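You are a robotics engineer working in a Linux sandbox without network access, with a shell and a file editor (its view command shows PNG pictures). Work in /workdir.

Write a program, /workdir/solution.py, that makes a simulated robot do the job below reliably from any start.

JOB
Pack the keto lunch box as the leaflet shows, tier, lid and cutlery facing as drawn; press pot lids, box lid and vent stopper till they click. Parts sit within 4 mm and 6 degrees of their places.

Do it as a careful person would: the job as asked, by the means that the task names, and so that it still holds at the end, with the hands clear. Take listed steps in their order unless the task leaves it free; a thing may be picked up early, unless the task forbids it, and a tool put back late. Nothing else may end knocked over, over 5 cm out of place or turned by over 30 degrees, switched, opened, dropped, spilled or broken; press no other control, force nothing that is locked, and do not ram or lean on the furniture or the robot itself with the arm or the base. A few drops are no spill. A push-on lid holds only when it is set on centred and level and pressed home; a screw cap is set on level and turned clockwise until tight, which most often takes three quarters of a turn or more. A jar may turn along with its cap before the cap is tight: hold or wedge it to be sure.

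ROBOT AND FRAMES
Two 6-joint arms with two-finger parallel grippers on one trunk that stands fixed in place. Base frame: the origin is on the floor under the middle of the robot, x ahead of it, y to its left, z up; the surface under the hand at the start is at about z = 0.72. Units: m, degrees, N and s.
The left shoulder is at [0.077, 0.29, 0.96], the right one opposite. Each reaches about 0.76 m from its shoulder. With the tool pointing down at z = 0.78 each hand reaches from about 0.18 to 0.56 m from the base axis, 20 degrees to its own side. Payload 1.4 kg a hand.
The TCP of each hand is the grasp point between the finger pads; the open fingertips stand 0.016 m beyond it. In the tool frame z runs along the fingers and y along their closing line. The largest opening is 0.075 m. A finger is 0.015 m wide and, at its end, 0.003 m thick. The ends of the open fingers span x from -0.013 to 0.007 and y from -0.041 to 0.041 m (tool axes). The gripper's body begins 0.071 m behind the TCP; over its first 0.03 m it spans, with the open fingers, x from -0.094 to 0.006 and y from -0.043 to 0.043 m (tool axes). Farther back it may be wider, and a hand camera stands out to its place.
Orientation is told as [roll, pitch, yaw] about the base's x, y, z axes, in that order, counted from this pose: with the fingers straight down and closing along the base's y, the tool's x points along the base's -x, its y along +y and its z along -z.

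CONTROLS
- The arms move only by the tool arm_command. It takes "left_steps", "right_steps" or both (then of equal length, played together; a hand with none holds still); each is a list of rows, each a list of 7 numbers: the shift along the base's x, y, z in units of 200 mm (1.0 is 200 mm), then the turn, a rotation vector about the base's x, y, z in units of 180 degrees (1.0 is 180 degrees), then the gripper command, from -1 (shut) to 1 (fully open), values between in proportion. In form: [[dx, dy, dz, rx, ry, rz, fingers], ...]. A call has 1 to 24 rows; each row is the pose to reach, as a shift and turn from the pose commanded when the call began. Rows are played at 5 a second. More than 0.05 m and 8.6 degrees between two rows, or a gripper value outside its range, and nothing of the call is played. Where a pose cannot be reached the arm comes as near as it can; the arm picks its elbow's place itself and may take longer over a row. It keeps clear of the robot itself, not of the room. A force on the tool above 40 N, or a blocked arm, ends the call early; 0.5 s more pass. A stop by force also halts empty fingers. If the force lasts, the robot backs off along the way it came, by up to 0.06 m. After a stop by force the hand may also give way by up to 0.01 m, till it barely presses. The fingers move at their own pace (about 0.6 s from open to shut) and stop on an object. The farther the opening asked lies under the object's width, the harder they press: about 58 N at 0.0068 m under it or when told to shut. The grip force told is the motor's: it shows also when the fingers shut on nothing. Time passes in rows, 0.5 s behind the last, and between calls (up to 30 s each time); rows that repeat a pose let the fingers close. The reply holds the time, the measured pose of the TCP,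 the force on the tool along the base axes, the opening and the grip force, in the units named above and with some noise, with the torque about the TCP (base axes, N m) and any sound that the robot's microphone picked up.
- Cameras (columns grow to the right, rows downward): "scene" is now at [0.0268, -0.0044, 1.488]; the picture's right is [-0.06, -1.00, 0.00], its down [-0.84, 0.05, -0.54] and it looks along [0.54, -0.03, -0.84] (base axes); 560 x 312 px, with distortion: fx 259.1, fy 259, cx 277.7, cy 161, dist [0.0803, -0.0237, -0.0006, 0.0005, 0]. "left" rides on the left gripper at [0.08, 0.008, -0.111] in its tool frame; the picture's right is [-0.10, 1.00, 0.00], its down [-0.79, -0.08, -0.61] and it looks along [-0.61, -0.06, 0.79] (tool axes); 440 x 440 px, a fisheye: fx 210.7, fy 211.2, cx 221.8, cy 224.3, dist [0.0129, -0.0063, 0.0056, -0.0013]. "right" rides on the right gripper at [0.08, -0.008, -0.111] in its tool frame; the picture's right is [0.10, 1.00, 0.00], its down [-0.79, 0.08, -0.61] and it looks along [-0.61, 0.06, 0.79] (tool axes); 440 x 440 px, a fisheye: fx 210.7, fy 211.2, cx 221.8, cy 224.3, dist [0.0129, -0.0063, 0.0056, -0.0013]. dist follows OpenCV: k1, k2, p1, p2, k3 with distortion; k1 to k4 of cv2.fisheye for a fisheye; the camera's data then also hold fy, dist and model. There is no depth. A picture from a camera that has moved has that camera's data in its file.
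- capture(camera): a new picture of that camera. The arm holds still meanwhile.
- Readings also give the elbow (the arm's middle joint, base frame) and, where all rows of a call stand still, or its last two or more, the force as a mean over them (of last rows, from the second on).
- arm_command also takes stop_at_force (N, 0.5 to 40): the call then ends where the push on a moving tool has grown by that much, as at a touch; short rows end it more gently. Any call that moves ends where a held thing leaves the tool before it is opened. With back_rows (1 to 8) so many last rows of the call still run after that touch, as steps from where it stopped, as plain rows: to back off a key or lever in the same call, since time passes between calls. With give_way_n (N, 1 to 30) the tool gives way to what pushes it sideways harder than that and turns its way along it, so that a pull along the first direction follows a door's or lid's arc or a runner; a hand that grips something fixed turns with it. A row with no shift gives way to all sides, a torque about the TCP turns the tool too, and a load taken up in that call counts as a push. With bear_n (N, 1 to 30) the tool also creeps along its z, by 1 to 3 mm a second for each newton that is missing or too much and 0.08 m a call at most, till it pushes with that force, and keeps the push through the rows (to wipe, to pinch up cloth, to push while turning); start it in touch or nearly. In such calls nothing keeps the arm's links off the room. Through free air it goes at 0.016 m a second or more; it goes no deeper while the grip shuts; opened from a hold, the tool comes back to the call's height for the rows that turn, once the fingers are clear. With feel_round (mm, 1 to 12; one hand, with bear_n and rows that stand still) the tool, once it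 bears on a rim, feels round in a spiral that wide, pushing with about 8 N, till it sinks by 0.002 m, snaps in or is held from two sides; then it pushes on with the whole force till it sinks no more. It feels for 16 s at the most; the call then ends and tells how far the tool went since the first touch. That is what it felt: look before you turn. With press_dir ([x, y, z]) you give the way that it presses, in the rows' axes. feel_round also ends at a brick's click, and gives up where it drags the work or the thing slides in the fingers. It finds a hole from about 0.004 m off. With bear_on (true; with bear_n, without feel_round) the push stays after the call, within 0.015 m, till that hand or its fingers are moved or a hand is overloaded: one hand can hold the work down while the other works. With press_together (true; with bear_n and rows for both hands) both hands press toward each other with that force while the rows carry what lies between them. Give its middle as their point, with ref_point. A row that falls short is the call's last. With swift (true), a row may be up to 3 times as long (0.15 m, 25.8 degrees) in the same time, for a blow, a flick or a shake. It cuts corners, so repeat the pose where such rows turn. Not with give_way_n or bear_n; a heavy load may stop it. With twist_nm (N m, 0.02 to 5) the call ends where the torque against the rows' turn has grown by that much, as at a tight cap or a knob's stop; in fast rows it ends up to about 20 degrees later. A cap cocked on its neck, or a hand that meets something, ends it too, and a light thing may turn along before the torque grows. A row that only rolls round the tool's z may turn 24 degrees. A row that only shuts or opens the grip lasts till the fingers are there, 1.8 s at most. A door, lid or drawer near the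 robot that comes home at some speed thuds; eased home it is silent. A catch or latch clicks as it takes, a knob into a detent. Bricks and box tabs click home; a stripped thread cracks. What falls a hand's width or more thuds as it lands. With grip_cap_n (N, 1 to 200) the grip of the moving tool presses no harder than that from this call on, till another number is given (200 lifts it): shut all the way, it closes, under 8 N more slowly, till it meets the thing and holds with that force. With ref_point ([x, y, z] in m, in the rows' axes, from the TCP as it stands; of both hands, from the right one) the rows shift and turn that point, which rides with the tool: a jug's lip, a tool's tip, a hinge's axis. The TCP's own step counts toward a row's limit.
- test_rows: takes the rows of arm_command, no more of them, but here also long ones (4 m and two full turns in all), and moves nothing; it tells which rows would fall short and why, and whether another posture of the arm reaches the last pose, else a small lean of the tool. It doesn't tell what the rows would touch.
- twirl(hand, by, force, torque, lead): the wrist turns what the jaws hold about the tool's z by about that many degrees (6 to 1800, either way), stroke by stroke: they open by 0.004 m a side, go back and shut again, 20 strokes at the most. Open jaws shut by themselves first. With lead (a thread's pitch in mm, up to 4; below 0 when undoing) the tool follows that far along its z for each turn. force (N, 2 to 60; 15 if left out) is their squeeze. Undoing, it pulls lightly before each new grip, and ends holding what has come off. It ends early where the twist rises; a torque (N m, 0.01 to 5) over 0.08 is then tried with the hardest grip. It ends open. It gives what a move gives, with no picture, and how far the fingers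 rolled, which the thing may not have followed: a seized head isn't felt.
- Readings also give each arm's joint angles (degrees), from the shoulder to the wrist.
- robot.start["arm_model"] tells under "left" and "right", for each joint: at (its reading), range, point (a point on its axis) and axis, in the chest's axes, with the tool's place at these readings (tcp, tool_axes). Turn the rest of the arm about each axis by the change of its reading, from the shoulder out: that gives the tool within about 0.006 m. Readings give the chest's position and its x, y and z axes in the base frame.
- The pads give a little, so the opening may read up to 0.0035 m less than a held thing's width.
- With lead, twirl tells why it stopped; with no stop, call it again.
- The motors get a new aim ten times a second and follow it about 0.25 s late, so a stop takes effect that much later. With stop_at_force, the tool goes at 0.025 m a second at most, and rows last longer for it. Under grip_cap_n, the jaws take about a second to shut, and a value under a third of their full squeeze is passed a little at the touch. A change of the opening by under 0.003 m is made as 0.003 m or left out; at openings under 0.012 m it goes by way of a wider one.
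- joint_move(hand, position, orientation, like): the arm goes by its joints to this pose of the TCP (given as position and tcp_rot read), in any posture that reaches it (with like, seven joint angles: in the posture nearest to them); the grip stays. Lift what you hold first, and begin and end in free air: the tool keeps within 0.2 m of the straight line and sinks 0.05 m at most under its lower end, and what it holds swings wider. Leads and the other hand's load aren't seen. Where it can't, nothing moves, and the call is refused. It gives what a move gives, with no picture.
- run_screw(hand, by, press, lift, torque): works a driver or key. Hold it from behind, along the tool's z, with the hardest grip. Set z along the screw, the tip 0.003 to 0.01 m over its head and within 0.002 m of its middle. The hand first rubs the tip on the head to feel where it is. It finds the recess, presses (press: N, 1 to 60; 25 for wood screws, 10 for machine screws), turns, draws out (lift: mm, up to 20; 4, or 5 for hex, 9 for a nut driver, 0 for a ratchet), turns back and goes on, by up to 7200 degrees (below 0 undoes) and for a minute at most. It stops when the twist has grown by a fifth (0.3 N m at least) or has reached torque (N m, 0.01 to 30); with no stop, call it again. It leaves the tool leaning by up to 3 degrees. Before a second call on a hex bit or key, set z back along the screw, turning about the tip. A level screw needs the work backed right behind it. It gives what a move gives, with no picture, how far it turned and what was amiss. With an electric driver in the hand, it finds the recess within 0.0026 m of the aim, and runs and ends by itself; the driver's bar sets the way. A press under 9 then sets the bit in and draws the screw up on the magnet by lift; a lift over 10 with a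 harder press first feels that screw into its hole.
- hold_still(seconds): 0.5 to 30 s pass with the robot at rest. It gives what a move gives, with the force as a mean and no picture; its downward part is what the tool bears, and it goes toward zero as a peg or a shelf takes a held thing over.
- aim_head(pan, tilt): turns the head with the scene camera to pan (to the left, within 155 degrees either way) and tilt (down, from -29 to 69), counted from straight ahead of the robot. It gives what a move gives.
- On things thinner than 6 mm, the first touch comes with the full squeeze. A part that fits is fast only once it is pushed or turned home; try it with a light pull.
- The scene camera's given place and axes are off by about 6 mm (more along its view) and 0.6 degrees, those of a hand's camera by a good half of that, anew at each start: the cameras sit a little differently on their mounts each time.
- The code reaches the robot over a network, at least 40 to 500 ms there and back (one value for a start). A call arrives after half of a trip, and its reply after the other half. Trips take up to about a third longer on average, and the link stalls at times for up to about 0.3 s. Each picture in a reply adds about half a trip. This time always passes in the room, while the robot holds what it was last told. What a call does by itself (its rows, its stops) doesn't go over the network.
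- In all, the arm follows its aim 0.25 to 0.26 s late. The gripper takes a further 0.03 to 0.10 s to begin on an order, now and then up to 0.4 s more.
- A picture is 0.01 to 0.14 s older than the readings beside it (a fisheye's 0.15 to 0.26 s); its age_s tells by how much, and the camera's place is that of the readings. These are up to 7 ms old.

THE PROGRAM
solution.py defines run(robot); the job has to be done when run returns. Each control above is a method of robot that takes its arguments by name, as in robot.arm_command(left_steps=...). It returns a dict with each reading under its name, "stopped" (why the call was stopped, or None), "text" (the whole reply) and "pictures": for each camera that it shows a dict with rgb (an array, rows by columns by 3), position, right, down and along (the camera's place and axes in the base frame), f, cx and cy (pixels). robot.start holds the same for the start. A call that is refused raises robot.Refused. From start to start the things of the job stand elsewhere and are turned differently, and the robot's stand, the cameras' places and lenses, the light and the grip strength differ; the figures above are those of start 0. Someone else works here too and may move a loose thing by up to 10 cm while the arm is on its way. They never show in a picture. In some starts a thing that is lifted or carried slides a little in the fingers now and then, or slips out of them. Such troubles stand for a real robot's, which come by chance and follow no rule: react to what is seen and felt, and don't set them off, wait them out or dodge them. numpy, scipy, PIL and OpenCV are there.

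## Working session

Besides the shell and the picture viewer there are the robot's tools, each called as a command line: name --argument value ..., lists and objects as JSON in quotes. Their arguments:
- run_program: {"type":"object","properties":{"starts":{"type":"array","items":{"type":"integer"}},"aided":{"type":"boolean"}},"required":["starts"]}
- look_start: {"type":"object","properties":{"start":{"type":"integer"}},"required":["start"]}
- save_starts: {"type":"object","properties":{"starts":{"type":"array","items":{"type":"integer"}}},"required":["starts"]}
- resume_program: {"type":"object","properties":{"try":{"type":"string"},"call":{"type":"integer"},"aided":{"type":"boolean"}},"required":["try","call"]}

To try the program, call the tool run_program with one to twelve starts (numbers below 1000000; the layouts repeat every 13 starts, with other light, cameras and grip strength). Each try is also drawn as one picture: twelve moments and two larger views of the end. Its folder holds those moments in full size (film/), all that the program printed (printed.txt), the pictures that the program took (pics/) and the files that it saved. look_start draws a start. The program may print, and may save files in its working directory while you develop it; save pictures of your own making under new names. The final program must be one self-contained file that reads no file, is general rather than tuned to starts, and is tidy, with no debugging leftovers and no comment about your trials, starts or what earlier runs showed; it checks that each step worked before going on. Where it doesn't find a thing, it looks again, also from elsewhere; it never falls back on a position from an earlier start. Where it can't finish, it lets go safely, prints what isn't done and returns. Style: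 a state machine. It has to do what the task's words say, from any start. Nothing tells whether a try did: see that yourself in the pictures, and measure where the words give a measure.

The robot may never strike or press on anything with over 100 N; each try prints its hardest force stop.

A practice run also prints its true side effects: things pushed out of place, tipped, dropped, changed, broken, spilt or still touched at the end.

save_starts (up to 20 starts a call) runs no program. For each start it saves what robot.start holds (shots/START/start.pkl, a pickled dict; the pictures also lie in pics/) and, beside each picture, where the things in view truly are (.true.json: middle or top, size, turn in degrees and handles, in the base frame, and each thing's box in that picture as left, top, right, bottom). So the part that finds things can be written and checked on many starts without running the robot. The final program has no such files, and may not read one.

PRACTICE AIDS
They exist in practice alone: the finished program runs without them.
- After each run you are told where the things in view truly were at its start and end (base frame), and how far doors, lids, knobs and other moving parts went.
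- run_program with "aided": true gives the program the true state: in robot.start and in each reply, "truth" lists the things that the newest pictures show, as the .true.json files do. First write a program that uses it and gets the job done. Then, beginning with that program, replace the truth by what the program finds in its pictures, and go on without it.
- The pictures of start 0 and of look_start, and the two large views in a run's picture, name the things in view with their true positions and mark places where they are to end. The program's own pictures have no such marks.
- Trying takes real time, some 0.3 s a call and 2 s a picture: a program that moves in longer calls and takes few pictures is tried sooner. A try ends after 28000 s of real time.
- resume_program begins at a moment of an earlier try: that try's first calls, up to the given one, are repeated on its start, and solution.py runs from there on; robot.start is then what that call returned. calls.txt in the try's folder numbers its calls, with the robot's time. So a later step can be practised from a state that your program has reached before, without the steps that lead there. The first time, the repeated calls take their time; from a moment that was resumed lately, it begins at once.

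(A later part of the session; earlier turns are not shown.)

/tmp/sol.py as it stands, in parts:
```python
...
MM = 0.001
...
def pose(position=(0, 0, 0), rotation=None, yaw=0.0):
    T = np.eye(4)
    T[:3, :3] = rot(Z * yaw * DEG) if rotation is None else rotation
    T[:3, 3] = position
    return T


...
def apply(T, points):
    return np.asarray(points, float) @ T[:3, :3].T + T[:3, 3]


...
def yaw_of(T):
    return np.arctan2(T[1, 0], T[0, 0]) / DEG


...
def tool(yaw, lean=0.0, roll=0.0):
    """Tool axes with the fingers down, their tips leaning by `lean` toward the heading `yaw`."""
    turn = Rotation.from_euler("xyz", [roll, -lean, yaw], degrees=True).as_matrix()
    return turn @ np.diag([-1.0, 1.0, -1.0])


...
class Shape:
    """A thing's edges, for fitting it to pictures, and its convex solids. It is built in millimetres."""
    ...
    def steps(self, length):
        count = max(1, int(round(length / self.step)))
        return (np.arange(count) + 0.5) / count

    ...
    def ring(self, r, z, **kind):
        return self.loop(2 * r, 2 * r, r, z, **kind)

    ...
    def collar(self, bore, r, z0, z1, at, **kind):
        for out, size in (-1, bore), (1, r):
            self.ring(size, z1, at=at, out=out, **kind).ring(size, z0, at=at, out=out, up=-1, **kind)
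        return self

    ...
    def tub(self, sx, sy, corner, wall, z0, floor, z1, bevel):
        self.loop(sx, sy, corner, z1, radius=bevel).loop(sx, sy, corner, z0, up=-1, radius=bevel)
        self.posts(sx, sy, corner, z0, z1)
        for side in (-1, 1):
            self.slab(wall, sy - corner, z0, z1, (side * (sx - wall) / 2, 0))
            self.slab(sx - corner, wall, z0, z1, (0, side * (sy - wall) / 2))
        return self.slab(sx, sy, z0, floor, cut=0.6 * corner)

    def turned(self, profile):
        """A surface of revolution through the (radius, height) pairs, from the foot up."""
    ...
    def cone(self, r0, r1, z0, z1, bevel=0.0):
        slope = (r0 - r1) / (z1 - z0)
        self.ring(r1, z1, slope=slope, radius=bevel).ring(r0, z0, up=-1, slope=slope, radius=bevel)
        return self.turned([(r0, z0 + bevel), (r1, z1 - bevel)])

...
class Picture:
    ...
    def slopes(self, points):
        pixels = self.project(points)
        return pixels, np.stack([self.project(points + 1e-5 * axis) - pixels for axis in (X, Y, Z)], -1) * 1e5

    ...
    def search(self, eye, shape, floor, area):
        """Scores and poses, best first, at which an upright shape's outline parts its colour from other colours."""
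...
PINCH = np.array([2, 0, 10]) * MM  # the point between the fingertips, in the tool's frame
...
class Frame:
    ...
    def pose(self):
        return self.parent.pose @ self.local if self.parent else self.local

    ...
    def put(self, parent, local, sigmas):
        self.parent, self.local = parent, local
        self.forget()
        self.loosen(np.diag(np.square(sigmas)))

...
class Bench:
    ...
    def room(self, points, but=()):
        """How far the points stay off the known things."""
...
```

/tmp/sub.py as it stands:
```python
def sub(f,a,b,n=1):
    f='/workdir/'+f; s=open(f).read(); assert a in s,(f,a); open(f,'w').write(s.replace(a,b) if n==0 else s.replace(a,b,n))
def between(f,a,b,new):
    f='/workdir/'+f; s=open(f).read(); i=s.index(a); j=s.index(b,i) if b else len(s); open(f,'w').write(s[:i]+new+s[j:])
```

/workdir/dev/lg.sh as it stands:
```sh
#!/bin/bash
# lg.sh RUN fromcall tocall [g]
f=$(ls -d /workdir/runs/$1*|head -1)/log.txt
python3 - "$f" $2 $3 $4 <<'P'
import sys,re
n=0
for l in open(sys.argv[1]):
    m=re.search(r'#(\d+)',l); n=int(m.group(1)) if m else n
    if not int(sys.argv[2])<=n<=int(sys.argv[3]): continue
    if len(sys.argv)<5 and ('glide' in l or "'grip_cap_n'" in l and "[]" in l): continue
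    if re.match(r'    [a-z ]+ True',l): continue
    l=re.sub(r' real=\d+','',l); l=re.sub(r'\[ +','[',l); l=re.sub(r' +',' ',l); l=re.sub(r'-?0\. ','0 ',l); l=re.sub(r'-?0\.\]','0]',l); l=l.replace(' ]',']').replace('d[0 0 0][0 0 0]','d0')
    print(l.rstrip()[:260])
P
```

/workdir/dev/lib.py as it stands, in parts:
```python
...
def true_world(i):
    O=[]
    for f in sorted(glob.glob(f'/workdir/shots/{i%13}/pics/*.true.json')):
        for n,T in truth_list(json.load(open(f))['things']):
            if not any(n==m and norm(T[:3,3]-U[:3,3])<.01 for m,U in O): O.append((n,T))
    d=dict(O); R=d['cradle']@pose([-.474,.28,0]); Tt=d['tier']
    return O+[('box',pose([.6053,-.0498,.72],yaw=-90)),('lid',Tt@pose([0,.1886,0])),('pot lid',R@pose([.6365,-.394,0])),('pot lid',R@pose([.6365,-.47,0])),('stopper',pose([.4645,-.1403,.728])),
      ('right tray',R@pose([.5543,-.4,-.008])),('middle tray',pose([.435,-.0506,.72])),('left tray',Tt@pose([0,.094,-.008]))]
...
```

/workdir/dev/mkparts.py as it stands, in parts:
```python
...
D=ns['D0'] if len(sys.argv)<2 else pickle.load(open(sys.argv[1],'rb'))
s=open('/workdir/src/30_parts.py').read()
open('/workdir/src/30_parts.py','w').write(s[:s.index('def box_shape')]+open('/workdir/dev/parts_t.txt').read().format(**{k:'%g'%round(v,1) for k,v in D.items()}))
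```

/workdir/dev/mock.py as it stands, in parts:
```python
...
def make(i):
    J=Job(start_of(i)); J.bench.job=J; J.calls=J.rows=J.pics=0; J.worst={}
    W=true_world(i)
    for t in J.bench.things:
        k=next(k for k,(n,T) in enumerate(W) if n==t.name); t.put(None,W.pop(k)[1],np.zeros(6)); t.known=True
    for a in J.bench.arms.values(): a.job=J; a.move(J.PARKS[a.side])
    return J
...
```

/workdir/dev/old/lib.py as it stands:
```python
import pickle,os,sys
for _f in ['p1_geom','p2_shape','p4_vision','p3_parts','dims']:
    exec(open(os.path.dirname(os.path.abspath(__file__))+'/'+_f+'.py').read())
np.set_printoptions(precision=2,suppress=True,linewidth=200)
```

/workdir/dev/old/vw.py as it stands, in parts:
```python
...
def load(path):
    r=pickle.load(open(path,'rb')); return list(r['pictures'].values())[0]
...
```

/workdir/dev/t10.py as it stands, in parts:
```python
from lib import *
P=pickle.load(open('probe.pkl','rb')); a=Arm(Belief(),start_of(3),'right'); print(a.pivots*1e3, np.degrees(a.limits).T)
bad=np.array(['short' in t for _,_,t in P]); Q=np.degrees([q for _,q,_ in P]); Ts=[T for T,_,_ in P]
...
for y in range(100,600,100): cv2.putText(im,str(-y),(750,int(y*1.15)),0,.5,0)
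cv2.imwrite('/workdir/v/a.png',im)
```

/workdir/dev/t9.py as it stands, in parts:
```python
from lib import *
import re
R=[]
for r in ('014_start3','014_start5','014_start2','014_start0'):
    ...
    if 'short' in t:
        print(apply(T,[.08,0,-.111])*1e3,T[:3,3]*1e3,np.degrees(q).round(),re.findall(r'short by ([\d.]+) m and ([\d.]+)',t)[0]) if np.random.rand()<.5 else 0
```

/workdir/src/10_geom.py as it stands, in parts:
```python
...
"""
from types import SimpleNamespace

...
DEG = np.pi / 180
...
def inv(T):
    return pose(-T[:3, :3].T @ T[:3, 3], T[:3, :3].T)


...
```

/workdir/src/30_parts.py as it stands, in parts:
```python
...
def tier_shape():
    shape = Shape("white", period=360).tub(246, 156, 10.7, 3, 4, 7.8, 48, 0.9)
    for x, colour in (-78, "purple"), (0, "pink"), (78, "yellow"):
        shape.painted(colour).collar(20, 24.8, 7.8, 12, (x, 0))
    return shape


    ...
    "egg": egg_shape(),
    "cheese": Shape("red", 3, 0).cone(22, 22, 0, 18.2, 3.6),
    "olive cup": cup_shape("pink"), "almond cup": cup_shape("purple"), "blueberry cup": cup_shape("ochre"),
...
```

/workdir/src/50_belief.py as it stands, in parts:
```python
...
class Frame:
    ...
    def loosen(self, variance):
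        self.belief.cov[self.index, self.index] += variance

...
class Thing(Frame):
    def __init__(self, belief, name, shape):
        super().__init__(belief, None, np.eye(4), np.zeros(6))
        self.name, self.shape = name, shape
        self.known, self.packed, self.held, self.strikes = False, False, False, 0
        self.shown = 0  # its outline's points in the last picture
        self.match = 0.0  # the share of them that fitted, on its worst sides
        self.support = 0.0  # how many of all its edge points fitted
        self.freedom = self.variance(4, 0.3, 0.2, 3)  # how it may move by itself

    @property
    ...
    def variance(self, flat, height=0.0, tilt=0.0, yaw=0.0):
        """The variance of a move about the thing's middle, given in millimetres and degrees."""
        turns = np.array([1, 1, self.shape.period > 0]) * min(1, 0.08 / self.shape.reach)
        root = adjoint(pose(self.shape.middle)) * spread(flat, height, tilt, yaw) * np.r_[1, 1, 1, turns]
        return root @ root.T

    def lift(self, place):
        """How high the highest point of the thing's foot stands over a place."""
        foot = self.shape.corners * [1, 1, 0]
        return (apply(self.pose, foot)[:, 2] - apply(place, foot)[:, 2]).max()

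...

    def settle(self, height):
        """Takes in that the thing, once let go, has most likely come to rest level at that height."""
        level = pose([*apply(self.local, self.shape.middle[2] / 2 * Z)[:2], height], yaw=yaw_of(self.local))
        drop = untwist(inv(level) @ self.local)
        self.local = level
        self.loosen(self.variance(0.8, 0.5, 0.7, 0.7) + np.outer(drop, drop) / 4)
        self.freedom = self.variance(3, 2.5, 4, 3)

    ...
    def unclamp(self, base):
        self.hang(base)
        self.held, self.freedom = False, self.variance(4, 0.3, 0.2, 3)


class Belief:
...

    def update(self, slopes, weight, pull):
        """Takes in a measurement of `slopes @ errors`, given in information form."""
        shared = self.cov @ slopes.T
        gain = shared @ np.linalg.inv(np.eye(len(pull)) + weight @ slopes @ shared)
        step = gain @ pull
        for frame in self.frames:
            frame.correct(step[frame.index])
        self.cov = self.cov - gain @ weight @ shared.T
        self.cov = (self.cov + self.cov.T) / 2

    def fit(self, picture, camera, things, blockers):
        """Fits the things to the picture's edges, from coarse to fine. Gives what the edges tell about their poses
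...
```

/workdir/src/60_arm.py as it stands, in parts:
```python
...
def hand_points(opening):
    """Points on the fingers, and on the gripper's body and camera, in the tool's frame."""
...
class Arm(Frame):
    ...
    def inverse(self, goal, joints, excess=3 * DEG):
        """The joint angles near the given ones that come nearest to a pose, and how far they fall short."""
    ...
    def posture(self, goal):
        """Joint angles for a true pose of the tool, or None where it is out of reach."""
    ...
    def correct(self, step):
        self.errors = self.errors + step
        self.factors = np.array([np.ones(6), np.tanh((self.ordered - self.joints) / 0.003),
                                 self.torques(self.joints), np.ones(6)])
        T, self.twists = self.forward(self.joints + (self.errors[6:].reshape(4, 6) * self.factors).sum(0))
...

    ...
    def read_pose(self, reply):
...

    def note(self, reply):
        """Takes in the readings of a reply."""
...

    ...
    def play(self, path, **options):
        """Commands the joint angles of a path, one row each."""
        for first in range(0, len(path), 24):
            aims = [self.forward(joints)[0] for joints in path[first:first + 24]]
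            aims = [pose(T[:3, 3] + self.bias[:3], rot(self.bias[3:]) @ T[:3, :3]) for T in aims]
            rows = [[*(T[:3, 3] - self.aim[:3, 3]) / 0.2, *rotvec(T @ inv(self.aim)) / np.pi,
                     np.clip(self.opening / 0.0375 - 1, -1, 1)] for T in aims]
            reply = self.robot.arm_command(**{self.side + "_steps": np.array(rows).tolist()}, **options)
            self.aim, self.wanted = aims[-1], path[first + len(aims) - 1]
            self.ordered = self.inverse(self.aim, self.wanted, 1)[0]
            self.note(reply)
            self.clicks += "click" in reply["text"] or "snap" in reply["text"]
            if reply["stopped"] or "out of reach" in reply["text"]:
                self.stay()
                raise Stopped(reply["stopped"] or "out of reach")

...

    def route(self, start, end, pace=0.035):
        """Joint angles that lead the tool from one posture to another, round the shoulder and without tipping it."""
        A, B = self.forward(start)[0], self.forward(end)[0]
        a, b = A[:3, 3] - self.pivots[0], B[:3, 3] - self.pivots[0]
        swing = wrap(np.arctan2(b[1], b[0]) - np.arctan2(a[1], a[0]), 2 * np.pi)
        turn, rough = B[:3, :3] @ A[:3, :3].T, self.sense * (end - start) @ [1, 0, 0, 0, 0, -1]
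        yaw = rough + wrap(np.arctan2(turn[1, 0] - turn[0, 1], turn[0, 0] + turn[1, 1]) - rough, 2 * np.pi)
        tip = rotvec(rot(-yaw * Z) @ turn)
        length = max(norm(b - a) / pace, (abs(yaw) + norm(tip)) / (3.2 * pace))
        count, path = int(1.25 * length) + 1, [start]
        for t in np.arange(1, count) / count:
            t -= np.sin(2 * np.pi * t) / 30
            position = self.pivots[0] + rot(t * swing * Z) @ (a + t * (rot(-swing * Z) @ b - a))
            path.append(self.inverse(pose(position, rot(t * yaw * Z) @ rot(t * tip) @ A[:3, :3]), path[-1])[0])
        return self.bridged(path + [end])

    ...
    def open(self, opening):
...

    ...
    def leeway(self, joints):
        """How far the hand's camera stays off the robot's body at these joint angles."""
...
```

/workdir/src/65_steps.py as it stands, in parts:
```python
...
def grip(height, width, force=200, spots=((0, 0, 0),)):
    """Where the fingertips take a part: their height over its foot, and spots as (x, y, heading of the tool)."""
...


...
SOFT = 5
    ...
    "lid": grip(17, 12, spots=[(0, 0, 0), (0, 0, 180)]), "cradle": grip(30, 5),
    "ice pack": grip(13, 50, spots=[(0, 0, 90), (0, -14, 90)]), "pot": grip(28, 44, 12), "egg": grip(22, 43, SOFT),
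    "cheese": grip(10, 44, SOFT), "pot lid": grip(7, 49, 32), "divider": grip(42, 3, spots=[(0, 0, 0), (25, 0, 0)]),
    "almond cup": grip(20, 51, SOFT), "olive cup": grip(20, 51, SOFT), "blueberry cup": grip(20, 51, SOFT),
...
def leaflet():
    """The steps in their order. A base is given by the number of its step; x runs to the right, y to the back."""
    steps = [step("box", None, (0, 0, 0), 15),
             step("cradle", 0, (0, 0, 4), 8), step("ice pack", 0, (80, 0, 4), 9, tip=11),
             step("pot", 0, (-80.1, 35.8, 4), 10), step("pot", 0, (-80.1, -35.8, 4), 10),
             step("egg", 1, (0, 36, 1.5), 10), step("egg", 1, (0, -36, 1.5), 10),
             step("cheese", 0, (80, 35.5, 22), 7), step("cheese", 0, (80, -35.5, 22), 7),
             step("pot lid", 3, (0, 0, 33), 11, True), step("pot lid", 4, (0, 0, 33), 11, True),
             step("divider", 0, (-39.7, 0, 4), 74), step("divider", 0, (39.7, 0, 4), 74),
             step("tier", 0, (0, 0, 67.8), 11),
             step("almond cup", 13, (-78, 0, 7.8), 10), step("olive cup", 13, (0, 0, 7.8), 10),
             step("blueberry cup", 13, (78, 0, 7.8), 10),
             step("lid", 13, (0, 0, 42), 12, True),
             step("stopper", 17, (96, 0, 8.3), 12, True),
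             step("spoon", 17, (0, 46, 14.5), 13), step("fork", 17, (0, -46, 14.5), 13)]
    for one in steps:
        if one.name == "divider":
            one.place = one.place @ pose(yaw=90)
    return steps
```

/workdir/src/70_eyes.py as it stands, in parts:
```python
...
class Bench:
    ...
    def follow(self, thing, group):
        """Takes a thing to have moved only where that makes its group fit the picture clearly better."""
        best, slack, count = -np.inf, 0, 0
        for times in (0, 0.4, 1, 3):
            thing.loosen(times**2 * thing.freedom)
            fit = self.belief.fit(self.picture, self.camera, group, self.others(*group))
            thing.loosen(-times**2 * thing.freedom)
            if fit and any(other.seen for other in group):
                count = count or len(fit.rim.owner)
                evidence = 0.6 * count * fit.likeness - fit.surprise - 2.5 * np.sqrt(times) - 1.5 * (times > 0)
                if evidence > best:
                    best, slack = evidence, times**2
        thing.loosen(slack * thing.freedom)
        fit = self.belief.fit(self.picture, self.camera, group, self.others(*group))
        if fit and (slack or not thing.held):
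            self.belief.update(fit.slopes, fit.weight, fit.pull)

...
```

```bash
cd /workdir/dev && cat /tmp/mock.txt | head -8; cat > t22.py <<'E'
import sys; sys.argv=['x']
from mock import *
for i in range(13):
    W=true_world(i); print(i,[(n,(T[:2,3]*1e3).round().tolist()) for n,T in W if n in('egg','right tray')], round(yaw_of(dict(W)['right tray']),1))
E
python3 t22.py
```

```text
 8  0 box           r lean  24 g( 121    0) yaw    0>   0 j6   13> -44 at [ 299. -400.] lee 77 lim 2 room 50 load 33 tilt 0
 8  1 cradle        r lean   4 g(   0    0) yaw    3> -90 j6   -2>  61 lee 47 lim 28 room 21 load 23 tilt 0
 8  2 ice pack      r lean   8 g(   0    0) yaw  -87>   2 j6   62> -31 lee 13 lim 28 room 3 load 22 tilt -11
 8  3 pot           r lean  16 g(   0    0) yaw  -15>   6 j6    3> -10 lee 35 lim 28 room 2 load 25 tilt 0
 8  4 pot           r lean  -0 g(   0    0) yaw -123> -54 j6   97>  40 lee 18 lim 5 room 5 load 25 tilt 0
 8  5 egg           r lean  20 g(   0    0) yaw   -3>  -6 j6   -0> -14 lee 27 lim 27 room 2 load 50 tilt 0
8 NO PLAN 6 egg
 8  7 cheese        r lean  28 g(   0    0) yaw   -3> -78 j6    1>  47 lee 106 lim 28 room 0 load 26 tilt 0
0 [('egg', [560.0, -242.0]), ('egg', [560.0, -318.0]), ('right tray', [554.0, -400.0])] 0.0
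1 [('egg', [560.0, -242.0]), ('egg', [560.0, -318.0]), ('right tray', [554.0, -400.0])] 0.0
2 [('egg', [560.0, -242.0]), ('egg', [560.0, -318.0]), ('right tray', [554.0, -400.0])] 0.0
3 [('egg', [560.0, -242.0]), ('egg', [560.0, -318.0]), ('right tray', [554.0, -400.0])] 0.0
4 [('egg', [551.0, -245.0]), ('egg', [551.0, -321.0]), ('right tray', [545.0, -403.0])] 0.0
5 [('egg', [560.0, -242.0]), ('egg', [560.0, -318.0]), ('right tray', [554.0, -400.0])] 0.0
6 [('egg', [556.0, -247.0]), ('egg', [554.0, -323.0]), ('right tray', [547.0, -404.0])] -1.0
7 [('egg', [560.0, -242.0]), ('egg', [560.0, -318.0]), ('right tray', [554.0, -400.0])] 0.0
8 [('egg', [518.0, -250.0]), ('egg', [522.0, -325.0]), ('right tray', [520.0, -409.0])] 3.0
9 [('egg', [544.0, -250.0]), ('egg', [543.0, -326.0]), ('right tray', [537.0, -408.0])] 0.0
10 [('egg', [560.0, -242.0]), ('egg', [560.0, -318.0]), ('right tray', [554.0, -400.0])] 0.0
11 [('egg', [560.0, -242.0]), ('egg', [560.0, -318.0]), ('right tray', [554.0, -400.0])] 0.0
12 [('egg', [569.0, -249.0]), ('egg', [567.0, -325.0]), ('right tray', [560.0, -406.0])] -1.0
```

```bash
cd /workdir/dev && cat > t23.py <<'E'
from lib import *
P=pickle.load(open('probe.pkl','rb')); m=np.array([.08,-.008,-.111])
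im=np.full((500,1000,3),255,np.uint8)
from collections import Counter
print(Counter(t[:75] if 'short by' not in t else t[:t.index('short by')] for _,_,t in P))
for T,q,t in P:
    c=apply(T,m); ok='every row' in t
    col=(0,160,0) if ok else (0,0,255)
    if c[2]<.865: cv2.circle(im,(int((-c[1]-.1)*1000),int(500-(c[0]-.05)*1500)),4,col,-1)
    if abs(c[1])<.42: cv2.circle(im,(int(550+(c[0]-.05)*1500),int(500-(c[2]-.74)*1800)),4,col,-1)
for y in np.arange(.1,.65,.05): cv2.putText(im,'%.2f'%y,(int((y-.1)*1000)-12,495),0,.35,(0,0,0))
for x in np.arange(.1,.36,.05): cv2.putText(im,'%.2f'%x,(0,int(500-(x-.05)*1500)),0,.35,(0,0,0)); cv2.putText(im,'%.2f'%x,(int(550+(x-.05)*1500)-12,480),0,.35,(0,0,0))
for z in np.arange(.76,1,.04): cv2.putText(im,'%.2f'%z,(560,int(500-(z-.74)*1800)),0,.35,(0,0,0))
cv2.imwrite('/workdir/v/a.png',im)
E
python3 t23.py
```

```text
Counter({'every row is in reach': 296, "right hand would fall short: row 1 (row 1: the arm would meet the robot's body; ": 34})
```

View /workdir/v/a.png

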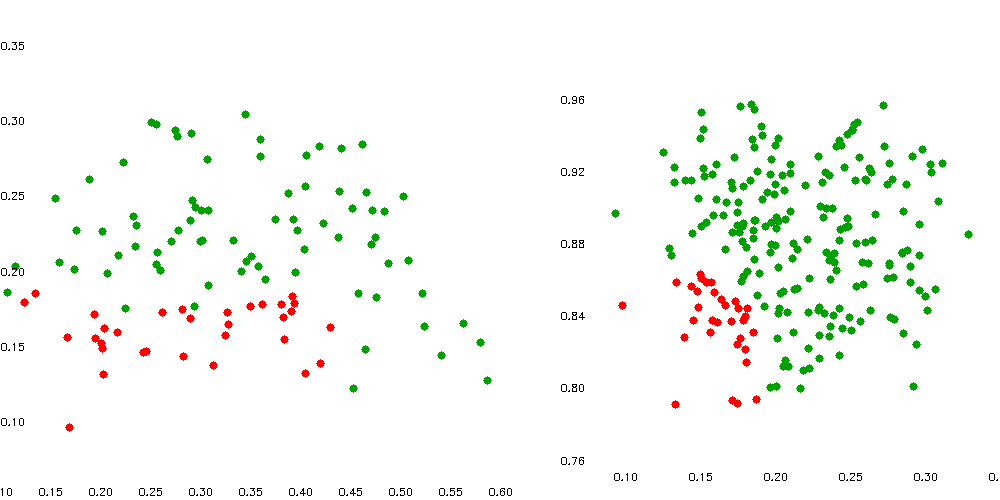

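```bash
cd /workdir/dev && cat > t22.py <<'E'
import sys; sys.argv=['x']
from mock import *
J=make(8); b=J.bench; a=b.arms['right']
def setup(J,n,station):
    b=J.bench; taken=[]
    for k,s in enumerate(J.steps[:n+1]):
        s.thing=next(t for t in b.things if t.name==s.name and t not in taken); taken.append(s.thing)
        if k==n: break
        if k==0: s.thing.put(None,station,np.zeros(6))
        else: s.thing.put(J.steps[s.base].thing,s.place,np.zeros(6))
    J.step=s; J.thing=s.thing; J.base=J.steps[s.base].thing; J.place=s.place
for st in ([.299,-.40,.72],[.299,-.42,.72]):
  setup(J,6,pose(st,yaw=-90))
  for h in (22,26):
    hand=hand_points(.049); print(st,h)
    for lean in (0,8,16,24,32):
        row=''
        for yaw in range(-90,91,15):
            T=pose(apply(J.goal,h*MM*Z),tool(yaw,lean))@pose(-PINCH); q=a.posture(T)
            row+=' %3.0f/%3s'%(b.room(apply(T,np.vstack(hand)),[J.thing])*1e3,'--' if q is None else '%.0f'%(a.leeway(q)*1e3))
        print('%2d'%lean,row)
E
python3 t22.py
```

```text
[0.299, -0.4, 0.72] 22
 0   -1/ 65  -2/ 45  -2/ 27  -2/ 12  -2/  2  -2/  2   5/  2  -2/  2  -2/  9  -2/ 23  -2/ 41  -2/ 60  -1/ 81
 8   -1/ 65  -2/ 41  -2/ 19  -2/  0  -2/-10  -0/-10   5/-10  -0/-10  -2/  4  -2/ 23  -2/ 36  -2/ 56  -1/ --
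16   -1/ 65  -2/ 37  -2/ 11  -2/-10  -1/-25   3/-25   4/-25   3/-14  -1/ 12  -2/ 33  -2/ 49  -2/ 57  -1/ --
24   -1/ 65  -1/ 34  -1/  5  -1/-18  -1/-36   3/-41   4/-41   3/-11  -1/ 18  -1/ 41  -1/ 59  -1/ 69  -1/ --
32   -1/ 65  -1/ 31  -1/  0  -1/-25  -1/ --  -1/-56   4/-42  -1/ -8  -1/ 23  -1/ 48  -1/ 68  -1/ --  -1/ --
[0.299, -0.4, 0.72] 26
 0    1/ 65  -2/ 45  -2/ 27  -2/ 12  -2/  6  -2/  6   5/  6  -2/  6  -2/  9  -2/ 23  -2/ 41  -2/ 60   1/ 81
 8    1/ 65  -2/ 41  -2/ 19  -2/  0  -1/ -6   2/ -6   5/ -6   2/ -6  -1/  4  -2/ 23  -2/ 36  -2/ 56   1/ --
16   -1/ 65  -1/ 37  -2/ 11  -2/-10   1/-21   4/-21   8/-21   4/-14   1/ 12  -2/ 33  -2/ 49  -1/ 57  -1/ --
24   -1/ 65  -1/ 34  -1/  5  -1/-18  -1/-36   4/-37   8/-37   4/-11  -1/ 18  -1/ 41  -1/ 59  -1/ 69  -1/ --
32   -1/ 65  -1/ 31  -1/  0  -1/-25  -1/-45  -1/-54   6/-42  -1/ -8  -1/ 23  -1/ 48  -1/ 68  -1/ --  -1/ --
[0.299, -0.42, 0.72] 22
 0   -1/ 65  -2/ 45  -2/ 27  -2/ 12  -2/  2  -2/  2   5/  2  -2/  2  -2/ 16  -2/ 31  -2/ 42  -2/ 60  -1/ 81
 8   -1/ 65  -2/ 41  -2/ 19  -2/  0  -2/-10  -0/-10   5/-10  -0/  2  -2/ 24  -2/ 43  -2/ 56  -2/ 64  -1/ --
16   -1/ 65  -2/ 37  -2/ 11  -2/-10  -1/-25   3/-25   4/-22   3/  6  -1/ 32  -2/ 53  -2/ 69  -2/ 77  -1/ --
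24   -1/ 65  -1/ 34  -1/  5  -1/-18  -1/-36   3/-41   4/-22   3/  9  -1/ 38  -1/ 61  -1/ 79  -1/ --  -1/ --
32   -1/ 65  -1/ 31  -1/  0  -1/-25  -1/-45  -1/-56   4/-22  -1/ 12  -1/ 43  -1/ 68  -1/ 88  -1/ --  -1/ --
[0.299, -0.42, 0.72] 26
 0    1/ 65  -2/ 45  -2/ 27  -2/ 12  -2/  6  -2/  6   5/  6  -2/  6  -2/ 16  -2/ 31  -2/ 42  -2/ 60   1/ 81
 8    1/ 65  -2/ 41  -2/ 19  -2/  0  -1/ -6   2/ -6   5/ -6   2/  2  -1/ 24  -2/ 43  -2/ 56  -2/ 64   1/ --
16   -1/ 65  -1/ 37  -2/ 11  -2/-10   1/-21   4/-21   8/-21   4/  6   1/ 32  -2/ 53  -2/ 69  -1/ 77  -1/ --
24   -1/ 65  -1/ 34  -1/  5  -1/-18  -1/-36   4/-37   8/-22   4/  9  -1/ 38  -1/ 61  -1/ 79  -1/ --  -1/ --
32   -1/ 65  -1/ 31  -1/  0  -1/-25  -1/-45  -1/-54   6/-22  -1/ 12  -1/ 43  -1/ 68  -1/ 88  -1/ --  -1/ --
```

```bash
cd /workdir && cat /tmp/sub.py && rm -rf /tmp/src_bak3 && cp -r src /tmp/src_bak3 && cat > /tmp/e1.py <<'E'
exec(open('/tmp/sub.py').read())
P='src/30_parts.py'
sub(P,'tub(246, 156, 10.7, 3, 4, 7.8, 48, 0.9)','tub(246, 156, 10.7, 3, 5.6, 8.7, 48, 0.9)')
sub(P,'collar(20, 24.8, 7.8, 12, (x, 0))','collar(20, 24.8, 8.7, 12.5, (x, 0))')
sub(P,'''Shape("red", 3, 0).cone(22, 22, 0, 18.2, 3.6),''','''Shape("red", 3, 0).cone(22, 22, 0, 18.2, 3.6).ring(22, 15, slope=-30).turned([(22, 15), (19, 18)]),''')
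S='src/65_steps.py'
sub(S,'(0, 0, 67.8)','(0, 0, 66)')
sub(S,'(-78, 0, 7.8)','(-78, 0, 8.7)'); sub(S,'(0, 0, 7.8)','(0, 0, 8.7)'); sub(S,'(78, 0, 7.8)','(78, 0, 8.7)')
sub(S,'(0, 46, 14.5)','(0, 46, 15.6)'); sub(S,'(0, -46, 14.5)','(0, -46, 15.6)')
sub(S,'"egg": grip(22, 43, SOFT)','"egg": grip(25, 43, SOFT)')
sub(S,'"cheese": grip(10, 44, SOFT), "pot lid": grip(7, 49, 32)','"cheese": grip(12, 44, SOFT), "pot lid": grip(8, 49, 32)')
G='src/10_geom.py'
sub(G,'from types import SimpleNamespace','import re\nfrom types import SimpleNamespace')
B='src/50_belief.py'
sub(B,'''        shared = self.cov @ slopes.T
        gain = shared @ np.linalg.inv(np.eye(len(pull)) + weight @ slopes @ shared)
        step = gain @ pull
        for frame in self.frames:
            frame.correct(step[frame.index])
        self.cov = self.cov - gain @ weight @ shared.T
''','''        gain = self.gain(slopes, weight)
        for frame in self.frames:
            frame.correct(gain[frame.index] @ pull)
        self.cov = self.cov - gain @ weight @ (slopes @ self.cov)
''')
sub(B,'''    def update(self, slopes''','''    def gain(self, slopes, weight):
        shared = self.cov @ slopes.T
        return shared @ np.linalg.inv(np.eye(len(weight)) + weight @ slopes @ shared)

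    def update(self, slopes''')
sub(B,'''    def settle(self, height):''','''    def levelled(self, point):
        """The thing's pose, set upright about one of its points."""
        return pose(apply(self.pose, point), yaw=yaw_of(self.pose)) @ pose(-point)

    def settle(self, height):''')
sub(B,'''        self.freedom = self.variance(4, 0.3, 0.2, 3)  # how it may move by itself
''','''        self.freedom = self.loose()  # how it may move by itself
''')
sub(B,'''        self.held, self.freedom = False, self.variance(4, 0.3, 0.2, 3)''','''        self.held, self.freedom = False, self.loose()''')
sub(B,'''    def lift(self, place):''','''    def loose(self):
        """The variance of a move on a level top, or in a rack."""
        return self.variance(4, 0.3, 0.2, 3) + np.diag(np.r_[0, 0, 0, 3 * DEG * (self.name == "divider"), 0, 0] ** 2)

    def lift(self, place):''')
Y='src/70_eyes.py'
sub(Y,'''            thing.loosen(-times**2 * thing.freedom)
            if fit and any(other.seen for other in group):
''','''            sunk = fit and self.belief.gain(fit.slopes, fit.weight)[thing.index][2] @ fit.pull < -2 * MM
            thing.loosen(-times**2 * thing.freedom)
            if fit and any(other.seen for other in group) and (thing.held or not (times and sunk)):
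''')
A='src/60_arm.py'
between(A,'''            self.aim, self.wanted = aims[-1]''','''    def route(''','''            short = re.search(r"out of reach.*?row (\\d+)", reply["text"])
            last = min(int(short[1]), len(aims)) - 1 if short else len(aims) - 1
            self.aim, self.wanted = aims[last], path[first + last]
            self.ordered = self.inverse(self.aim, self.wanted, 1)[0]
            self.note(reply)
            self.clicks += "click" in reply["text"] or "snap" in reply["text"]
            if reply["stopped"] and not short:
                self.stay()
            if reply["stopped"] or short:
                raise Stopped

    def stay(self):
        """Takes the pose that the tool has got to for the commanded one."""
        self.aim, self.wanted, self.bias = self.read_pose(self.reply), self.joints, np.zeros(6)

''')
E
python3 /tmp/e1.py; sed -n '/def play/,/def route/p' src/60_arm.py; grep -h "out of reach" runs/*/log.txt | sed 's/.*\["/"/' | cut -c1-150 | sed 's/[0-9.]\+/N/g' | sort | uniq -c; grep -h -i "stopped\|force stop" runs/0{14,15,16,17,18,19,20}*/log.txt | cut -c1-220 | head
```

```text
def sub(f,a,b,n=1):
    f='/workdir/'+f; s=open(f).read(); assert a in s,(f,a); open(f,'w').write(s.replace(a,b) if n==0 else s.replace(a,b,n))
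def between(f,a,b,new):
    f='/workdir/'+f; s=open(f).read(); i=s.index(a); j=s.index(b,i) if b else len(s); open(f,'w').write(s[:i]+new+s[j:])
    def play(self, path, **options):
        """Commands the joint angles of a path, one row each."""
        for first in range(0, len(path), 24):
            aims = [self.forward(joints)[0] for joints in path[first:first + 24]]
            aims = [pose(T[:3, 3] + self.bias[:3], rot(self.bias[3:]) @ T[:3, :3]) for T in aims]
            rows = [[*(T[:3, 3] - self.aim[:3, 3]) / 0.2, *rotvec(T @ inv(self.aim)) / np.pi,
                     np.clip(self.opening / 0.0375 - 1, -1, 1)] for T in aims]
            reply = self.robot.arm_command(**{self.side + "_steps": np.array(rows).tolist()}, **options)
            short = re.search(r"out of reach.*?row (\d+)", reply["text"])
            last = min(int(short[1]), len(aims)) - 1 if short else len(aims) - 1
            self.aim, self.wanted = aims[last], path[first + last]
            self.ordered = self.inverse(self.aim, self.wanted, 1)[0]
            self.note(reply)
            self.clicks += "click" in reply["text"] or "snap" in reply["text"]
            if reply["stopped"] and not short:
                self.stay()
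            if reply["stopped"] or short:
                raise Stopped

    def stay(self):
        """Takes the pose that the tool has got to for the commanded one."""
        self.aim, self.wanted, self.bias = self.read_pose(self.reply), self.joints, np.zeros(6)

    def route(self, start, end, pace=0.035):
      1     #N {} ['right hand out of reach, approached as far as the arm can: row N (row N: joint N at its end (N is at the shoulder); short by N m and 
      1 "left hand out of reach, approached as far as the arm can: row N (row N: the arm would meet the robot's body; short by N m and N degrees)"] w 
      1 "left hand out of reach, approached as far as the arm can: row N (row N: the arm would meet the robot's body; short by N m and N degrees)"] w N
      2 "right hand out of reach, approached as far as the arm can: row N (row N: the arm would meet the robot's body; short by N m and N degrees)"] w
     16 "right hand out of reach, approached as far as the arm can: row N (row N: the arm would meet the robot's body; short by N m and N degrees)"] w Ngrep: runs/015*/log.txt: No such file or directory
grep: runs/016*/log.txt: No such file or directory
grep: runs/017*/log.txt: No such file or directory
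grep: runs/019*/log.txt: No such file or directory
```

```bash
cd /workdir && for r in 020_start1 020_start2; do dev/lg.sh $r 0 1000 | grep -A7 -E "^lower 1[789]" | cut -c1-235 | grep -vE "^(release|check)"; done
```

```text
lower 17 lid #110 t=354
 look #112 cam[-1.4 0 -0.3] | lid 91 0.89 d0 | off[0.4 0.4 1.9][0.3 0 0.2] lift 2.4 Fz 2.1 w 13.7
 look #117 cam[-0.8 0.6 0.1] | lid 155 0.91 d[0.6 -0.2 0.6][0.1 0 -0.1] | off[1.2 0.7 0.6][0.1 0 0.1] lift 0.8 Fz -1.7 w 21.5
next_step 17 lid #117 t=371
plan 17 lid #117 t=371
 grasp right lean 4 yaw 90 -> 89 [274.7 40.2 747.8] [336.7 -379.1 857.9]
--
lower 17 lid #136 t=436
 look #138 cam[-0.1 -0.2 0.2] | box 0 0.00 d[0 -0.1 0.1][0 0 0] | lid 89 0.90 d0 | off[0.8 0 0.7][0.2 0 -0.4] lift 1.2 Fz -1.3 w 13.7
press 17 lid #138 t=442
 press #139 10 N miss [0.4 0.1 0][-0.4 0 0.4] F [-0.4, -0.2, 8.4]
 look #140 cam[0.3 -0.5 0.2] | box 0 0.00 d[0 0 0.1][0 0 0] | lid 89 0.91 d0 | off[0.6 0.1 0][0.3 0.2 -0.4] lift 0.9 Fz 8.4 w 13.7
 press #141 18 N miss [0.3 -0.8 0.4][-0.4 0 0.2] F [1.0, 0.2, 16.5]
 look #142 cam[0.5 -1.2 0.3] | box 0 0.00 d[0 0 0.1][0 0 0] | lid 89 0.91 d0 | off[0.4 0.3 -0.1][0.3 0.3 -0.4] lift 0.8 Fz 16.5 w 13.7
 #143 {} ['heard: snap'] w 0.0137 g 56.4 F [0.9, -0.5, 22.4]
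--
lower 18 stopper #167 t=532
 look #169 cam[-0.6 1.1 -0.3] | box 0 0.00 d0 | stopper 19 0.77 d0 | off[0 -0.1 1.7][0.1 -0.2 -0.3] lift 1.7 Fz 0.6 w 20.3
press 18 stopper #169 t=539
 #170 {} ['heard: snap'] w 0.0203 g 56.5 F [-2.5, 1.5, 9.2]
 press #170 10 N miss [-1.2 -0.9 0.3][0.1 0.2 0.1] F [-2.5, 1.5, 9.2]
 look #171 cam[-0.7 -0.6 0.3] | box 0 0.00 d0 | stopper 13 0.77 d0 | off[0 0.5 0.1][0.1 -0.2 -0.3] lift 0.1 Fz 9.2 w 20.3
lower 17 lid #111 t=343
 look #113 cam[0.1 0.5 -0.6] | lid 85 0.92 d0 | off[-0.5 1.4 2.2][0.2 0.1 0.2] lift 2.6 Fz 4.3 w 13.4
 look #118 cam[0.1 0.2 0.2] | lid 140 0.91 d[-0.1 -0.6 1.8][0.1 0.1 -0.1] | off[-0.3 1.6 1.8][0.1 0.1 0.3] lift 2.1 Fz -2.2 w 21.4
next_step 17 lid #118 t=359
plan 17 lid #118 t=359
 grasp right lean 4 yaw 90 -> 89 [283.5 41.5 749.] [337.7 -377.3 858.7]
--
lower 17 lid #136 t=419
 look #138 cam[0.4 0.1 0.2] | box 0 0.00 d[0 0 0.1][0 0 0] | lid 115 0.92 d0 | off[-0.4 0.2 1.6][0.1 -0.1 0] lift 2.0 Fz -1.0 w 13.4
press 17 lid #138 t=424
 press #139 10 N miss [0.6 -1.2 -0.6][-0.1 -0.1 -0.1] F [0.1, 0.0, 8.7]
 look #140 cam[0.9 -0.6 0.3] | box 0 0.00 d[0 0 0.1][0 0 0] | lid 115 0.92 d0 | off[-0.6 0.2 0.9][0.1 0 0.1] lift 1.1 Fz 8.7 w 13.4
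 press #141 18 N miss [0.7 -0.7 -0.8][-0.2 -0.1 0] F [-0.9, -0.8, 16.8]
 look #142 cam[0.9 0 0.3] | box 0 0.00 d[0 0 0.1][0 0 0] | lid 115 0.92 d0 | off[-0.7 0.1 1.][0.1 0.1 0] lift 1.3 Fz 16.8 w 13.4
 #143 {} ['heard: snap'] w 0.0134 g 55.3 F [-0.8, 0.3, 21.3]
--
lower 19 spoon #172 t=519
 look #174 cam[-0.1 -0.4 -0.5] | box 0 0.00 d0 | spoon 43 0.91 d0 | err[12.4 4.4 1.4] tilt 0.2/0 | off[-0.3 0.5 -1.][0.1 0.1 0.1] lift -0.9 Fz 0.2 w 10.3
 look #179 cam[0.1 0.4 -0.1] | box 0 0.00 d[-0.1 0 0][0 0 0] | spoon 64 0.90 d[-0.4 0.2 0.1][0.2 -0.1 0.1] | err[12.1 4.1 2.5] tilt 0.5/0 | off[0.1 0.2 0.1][0.2 -0.1 0.1] lift 0.2 Fz -1.4 w 18.3
 look #182 cam[-0.1 0.9 -0.3] | box 0 0.00 d[-0.1 0.1 0][0 0 0] | spoon 63 0.89 d[-0.1 0.3 -0.1][0.8 0 -0.1] | err[12.4 4.4 2.3] tilt 1.0/0 | off[-0.1 0.5 0][1. -0.1 0] lift 0.3 Fz 0.1 w 18.3
 truth [0.372, -0.383, 0.848] [0.844, 0.852] -91.0 0
next_step 20 spoon #182 t=543
```

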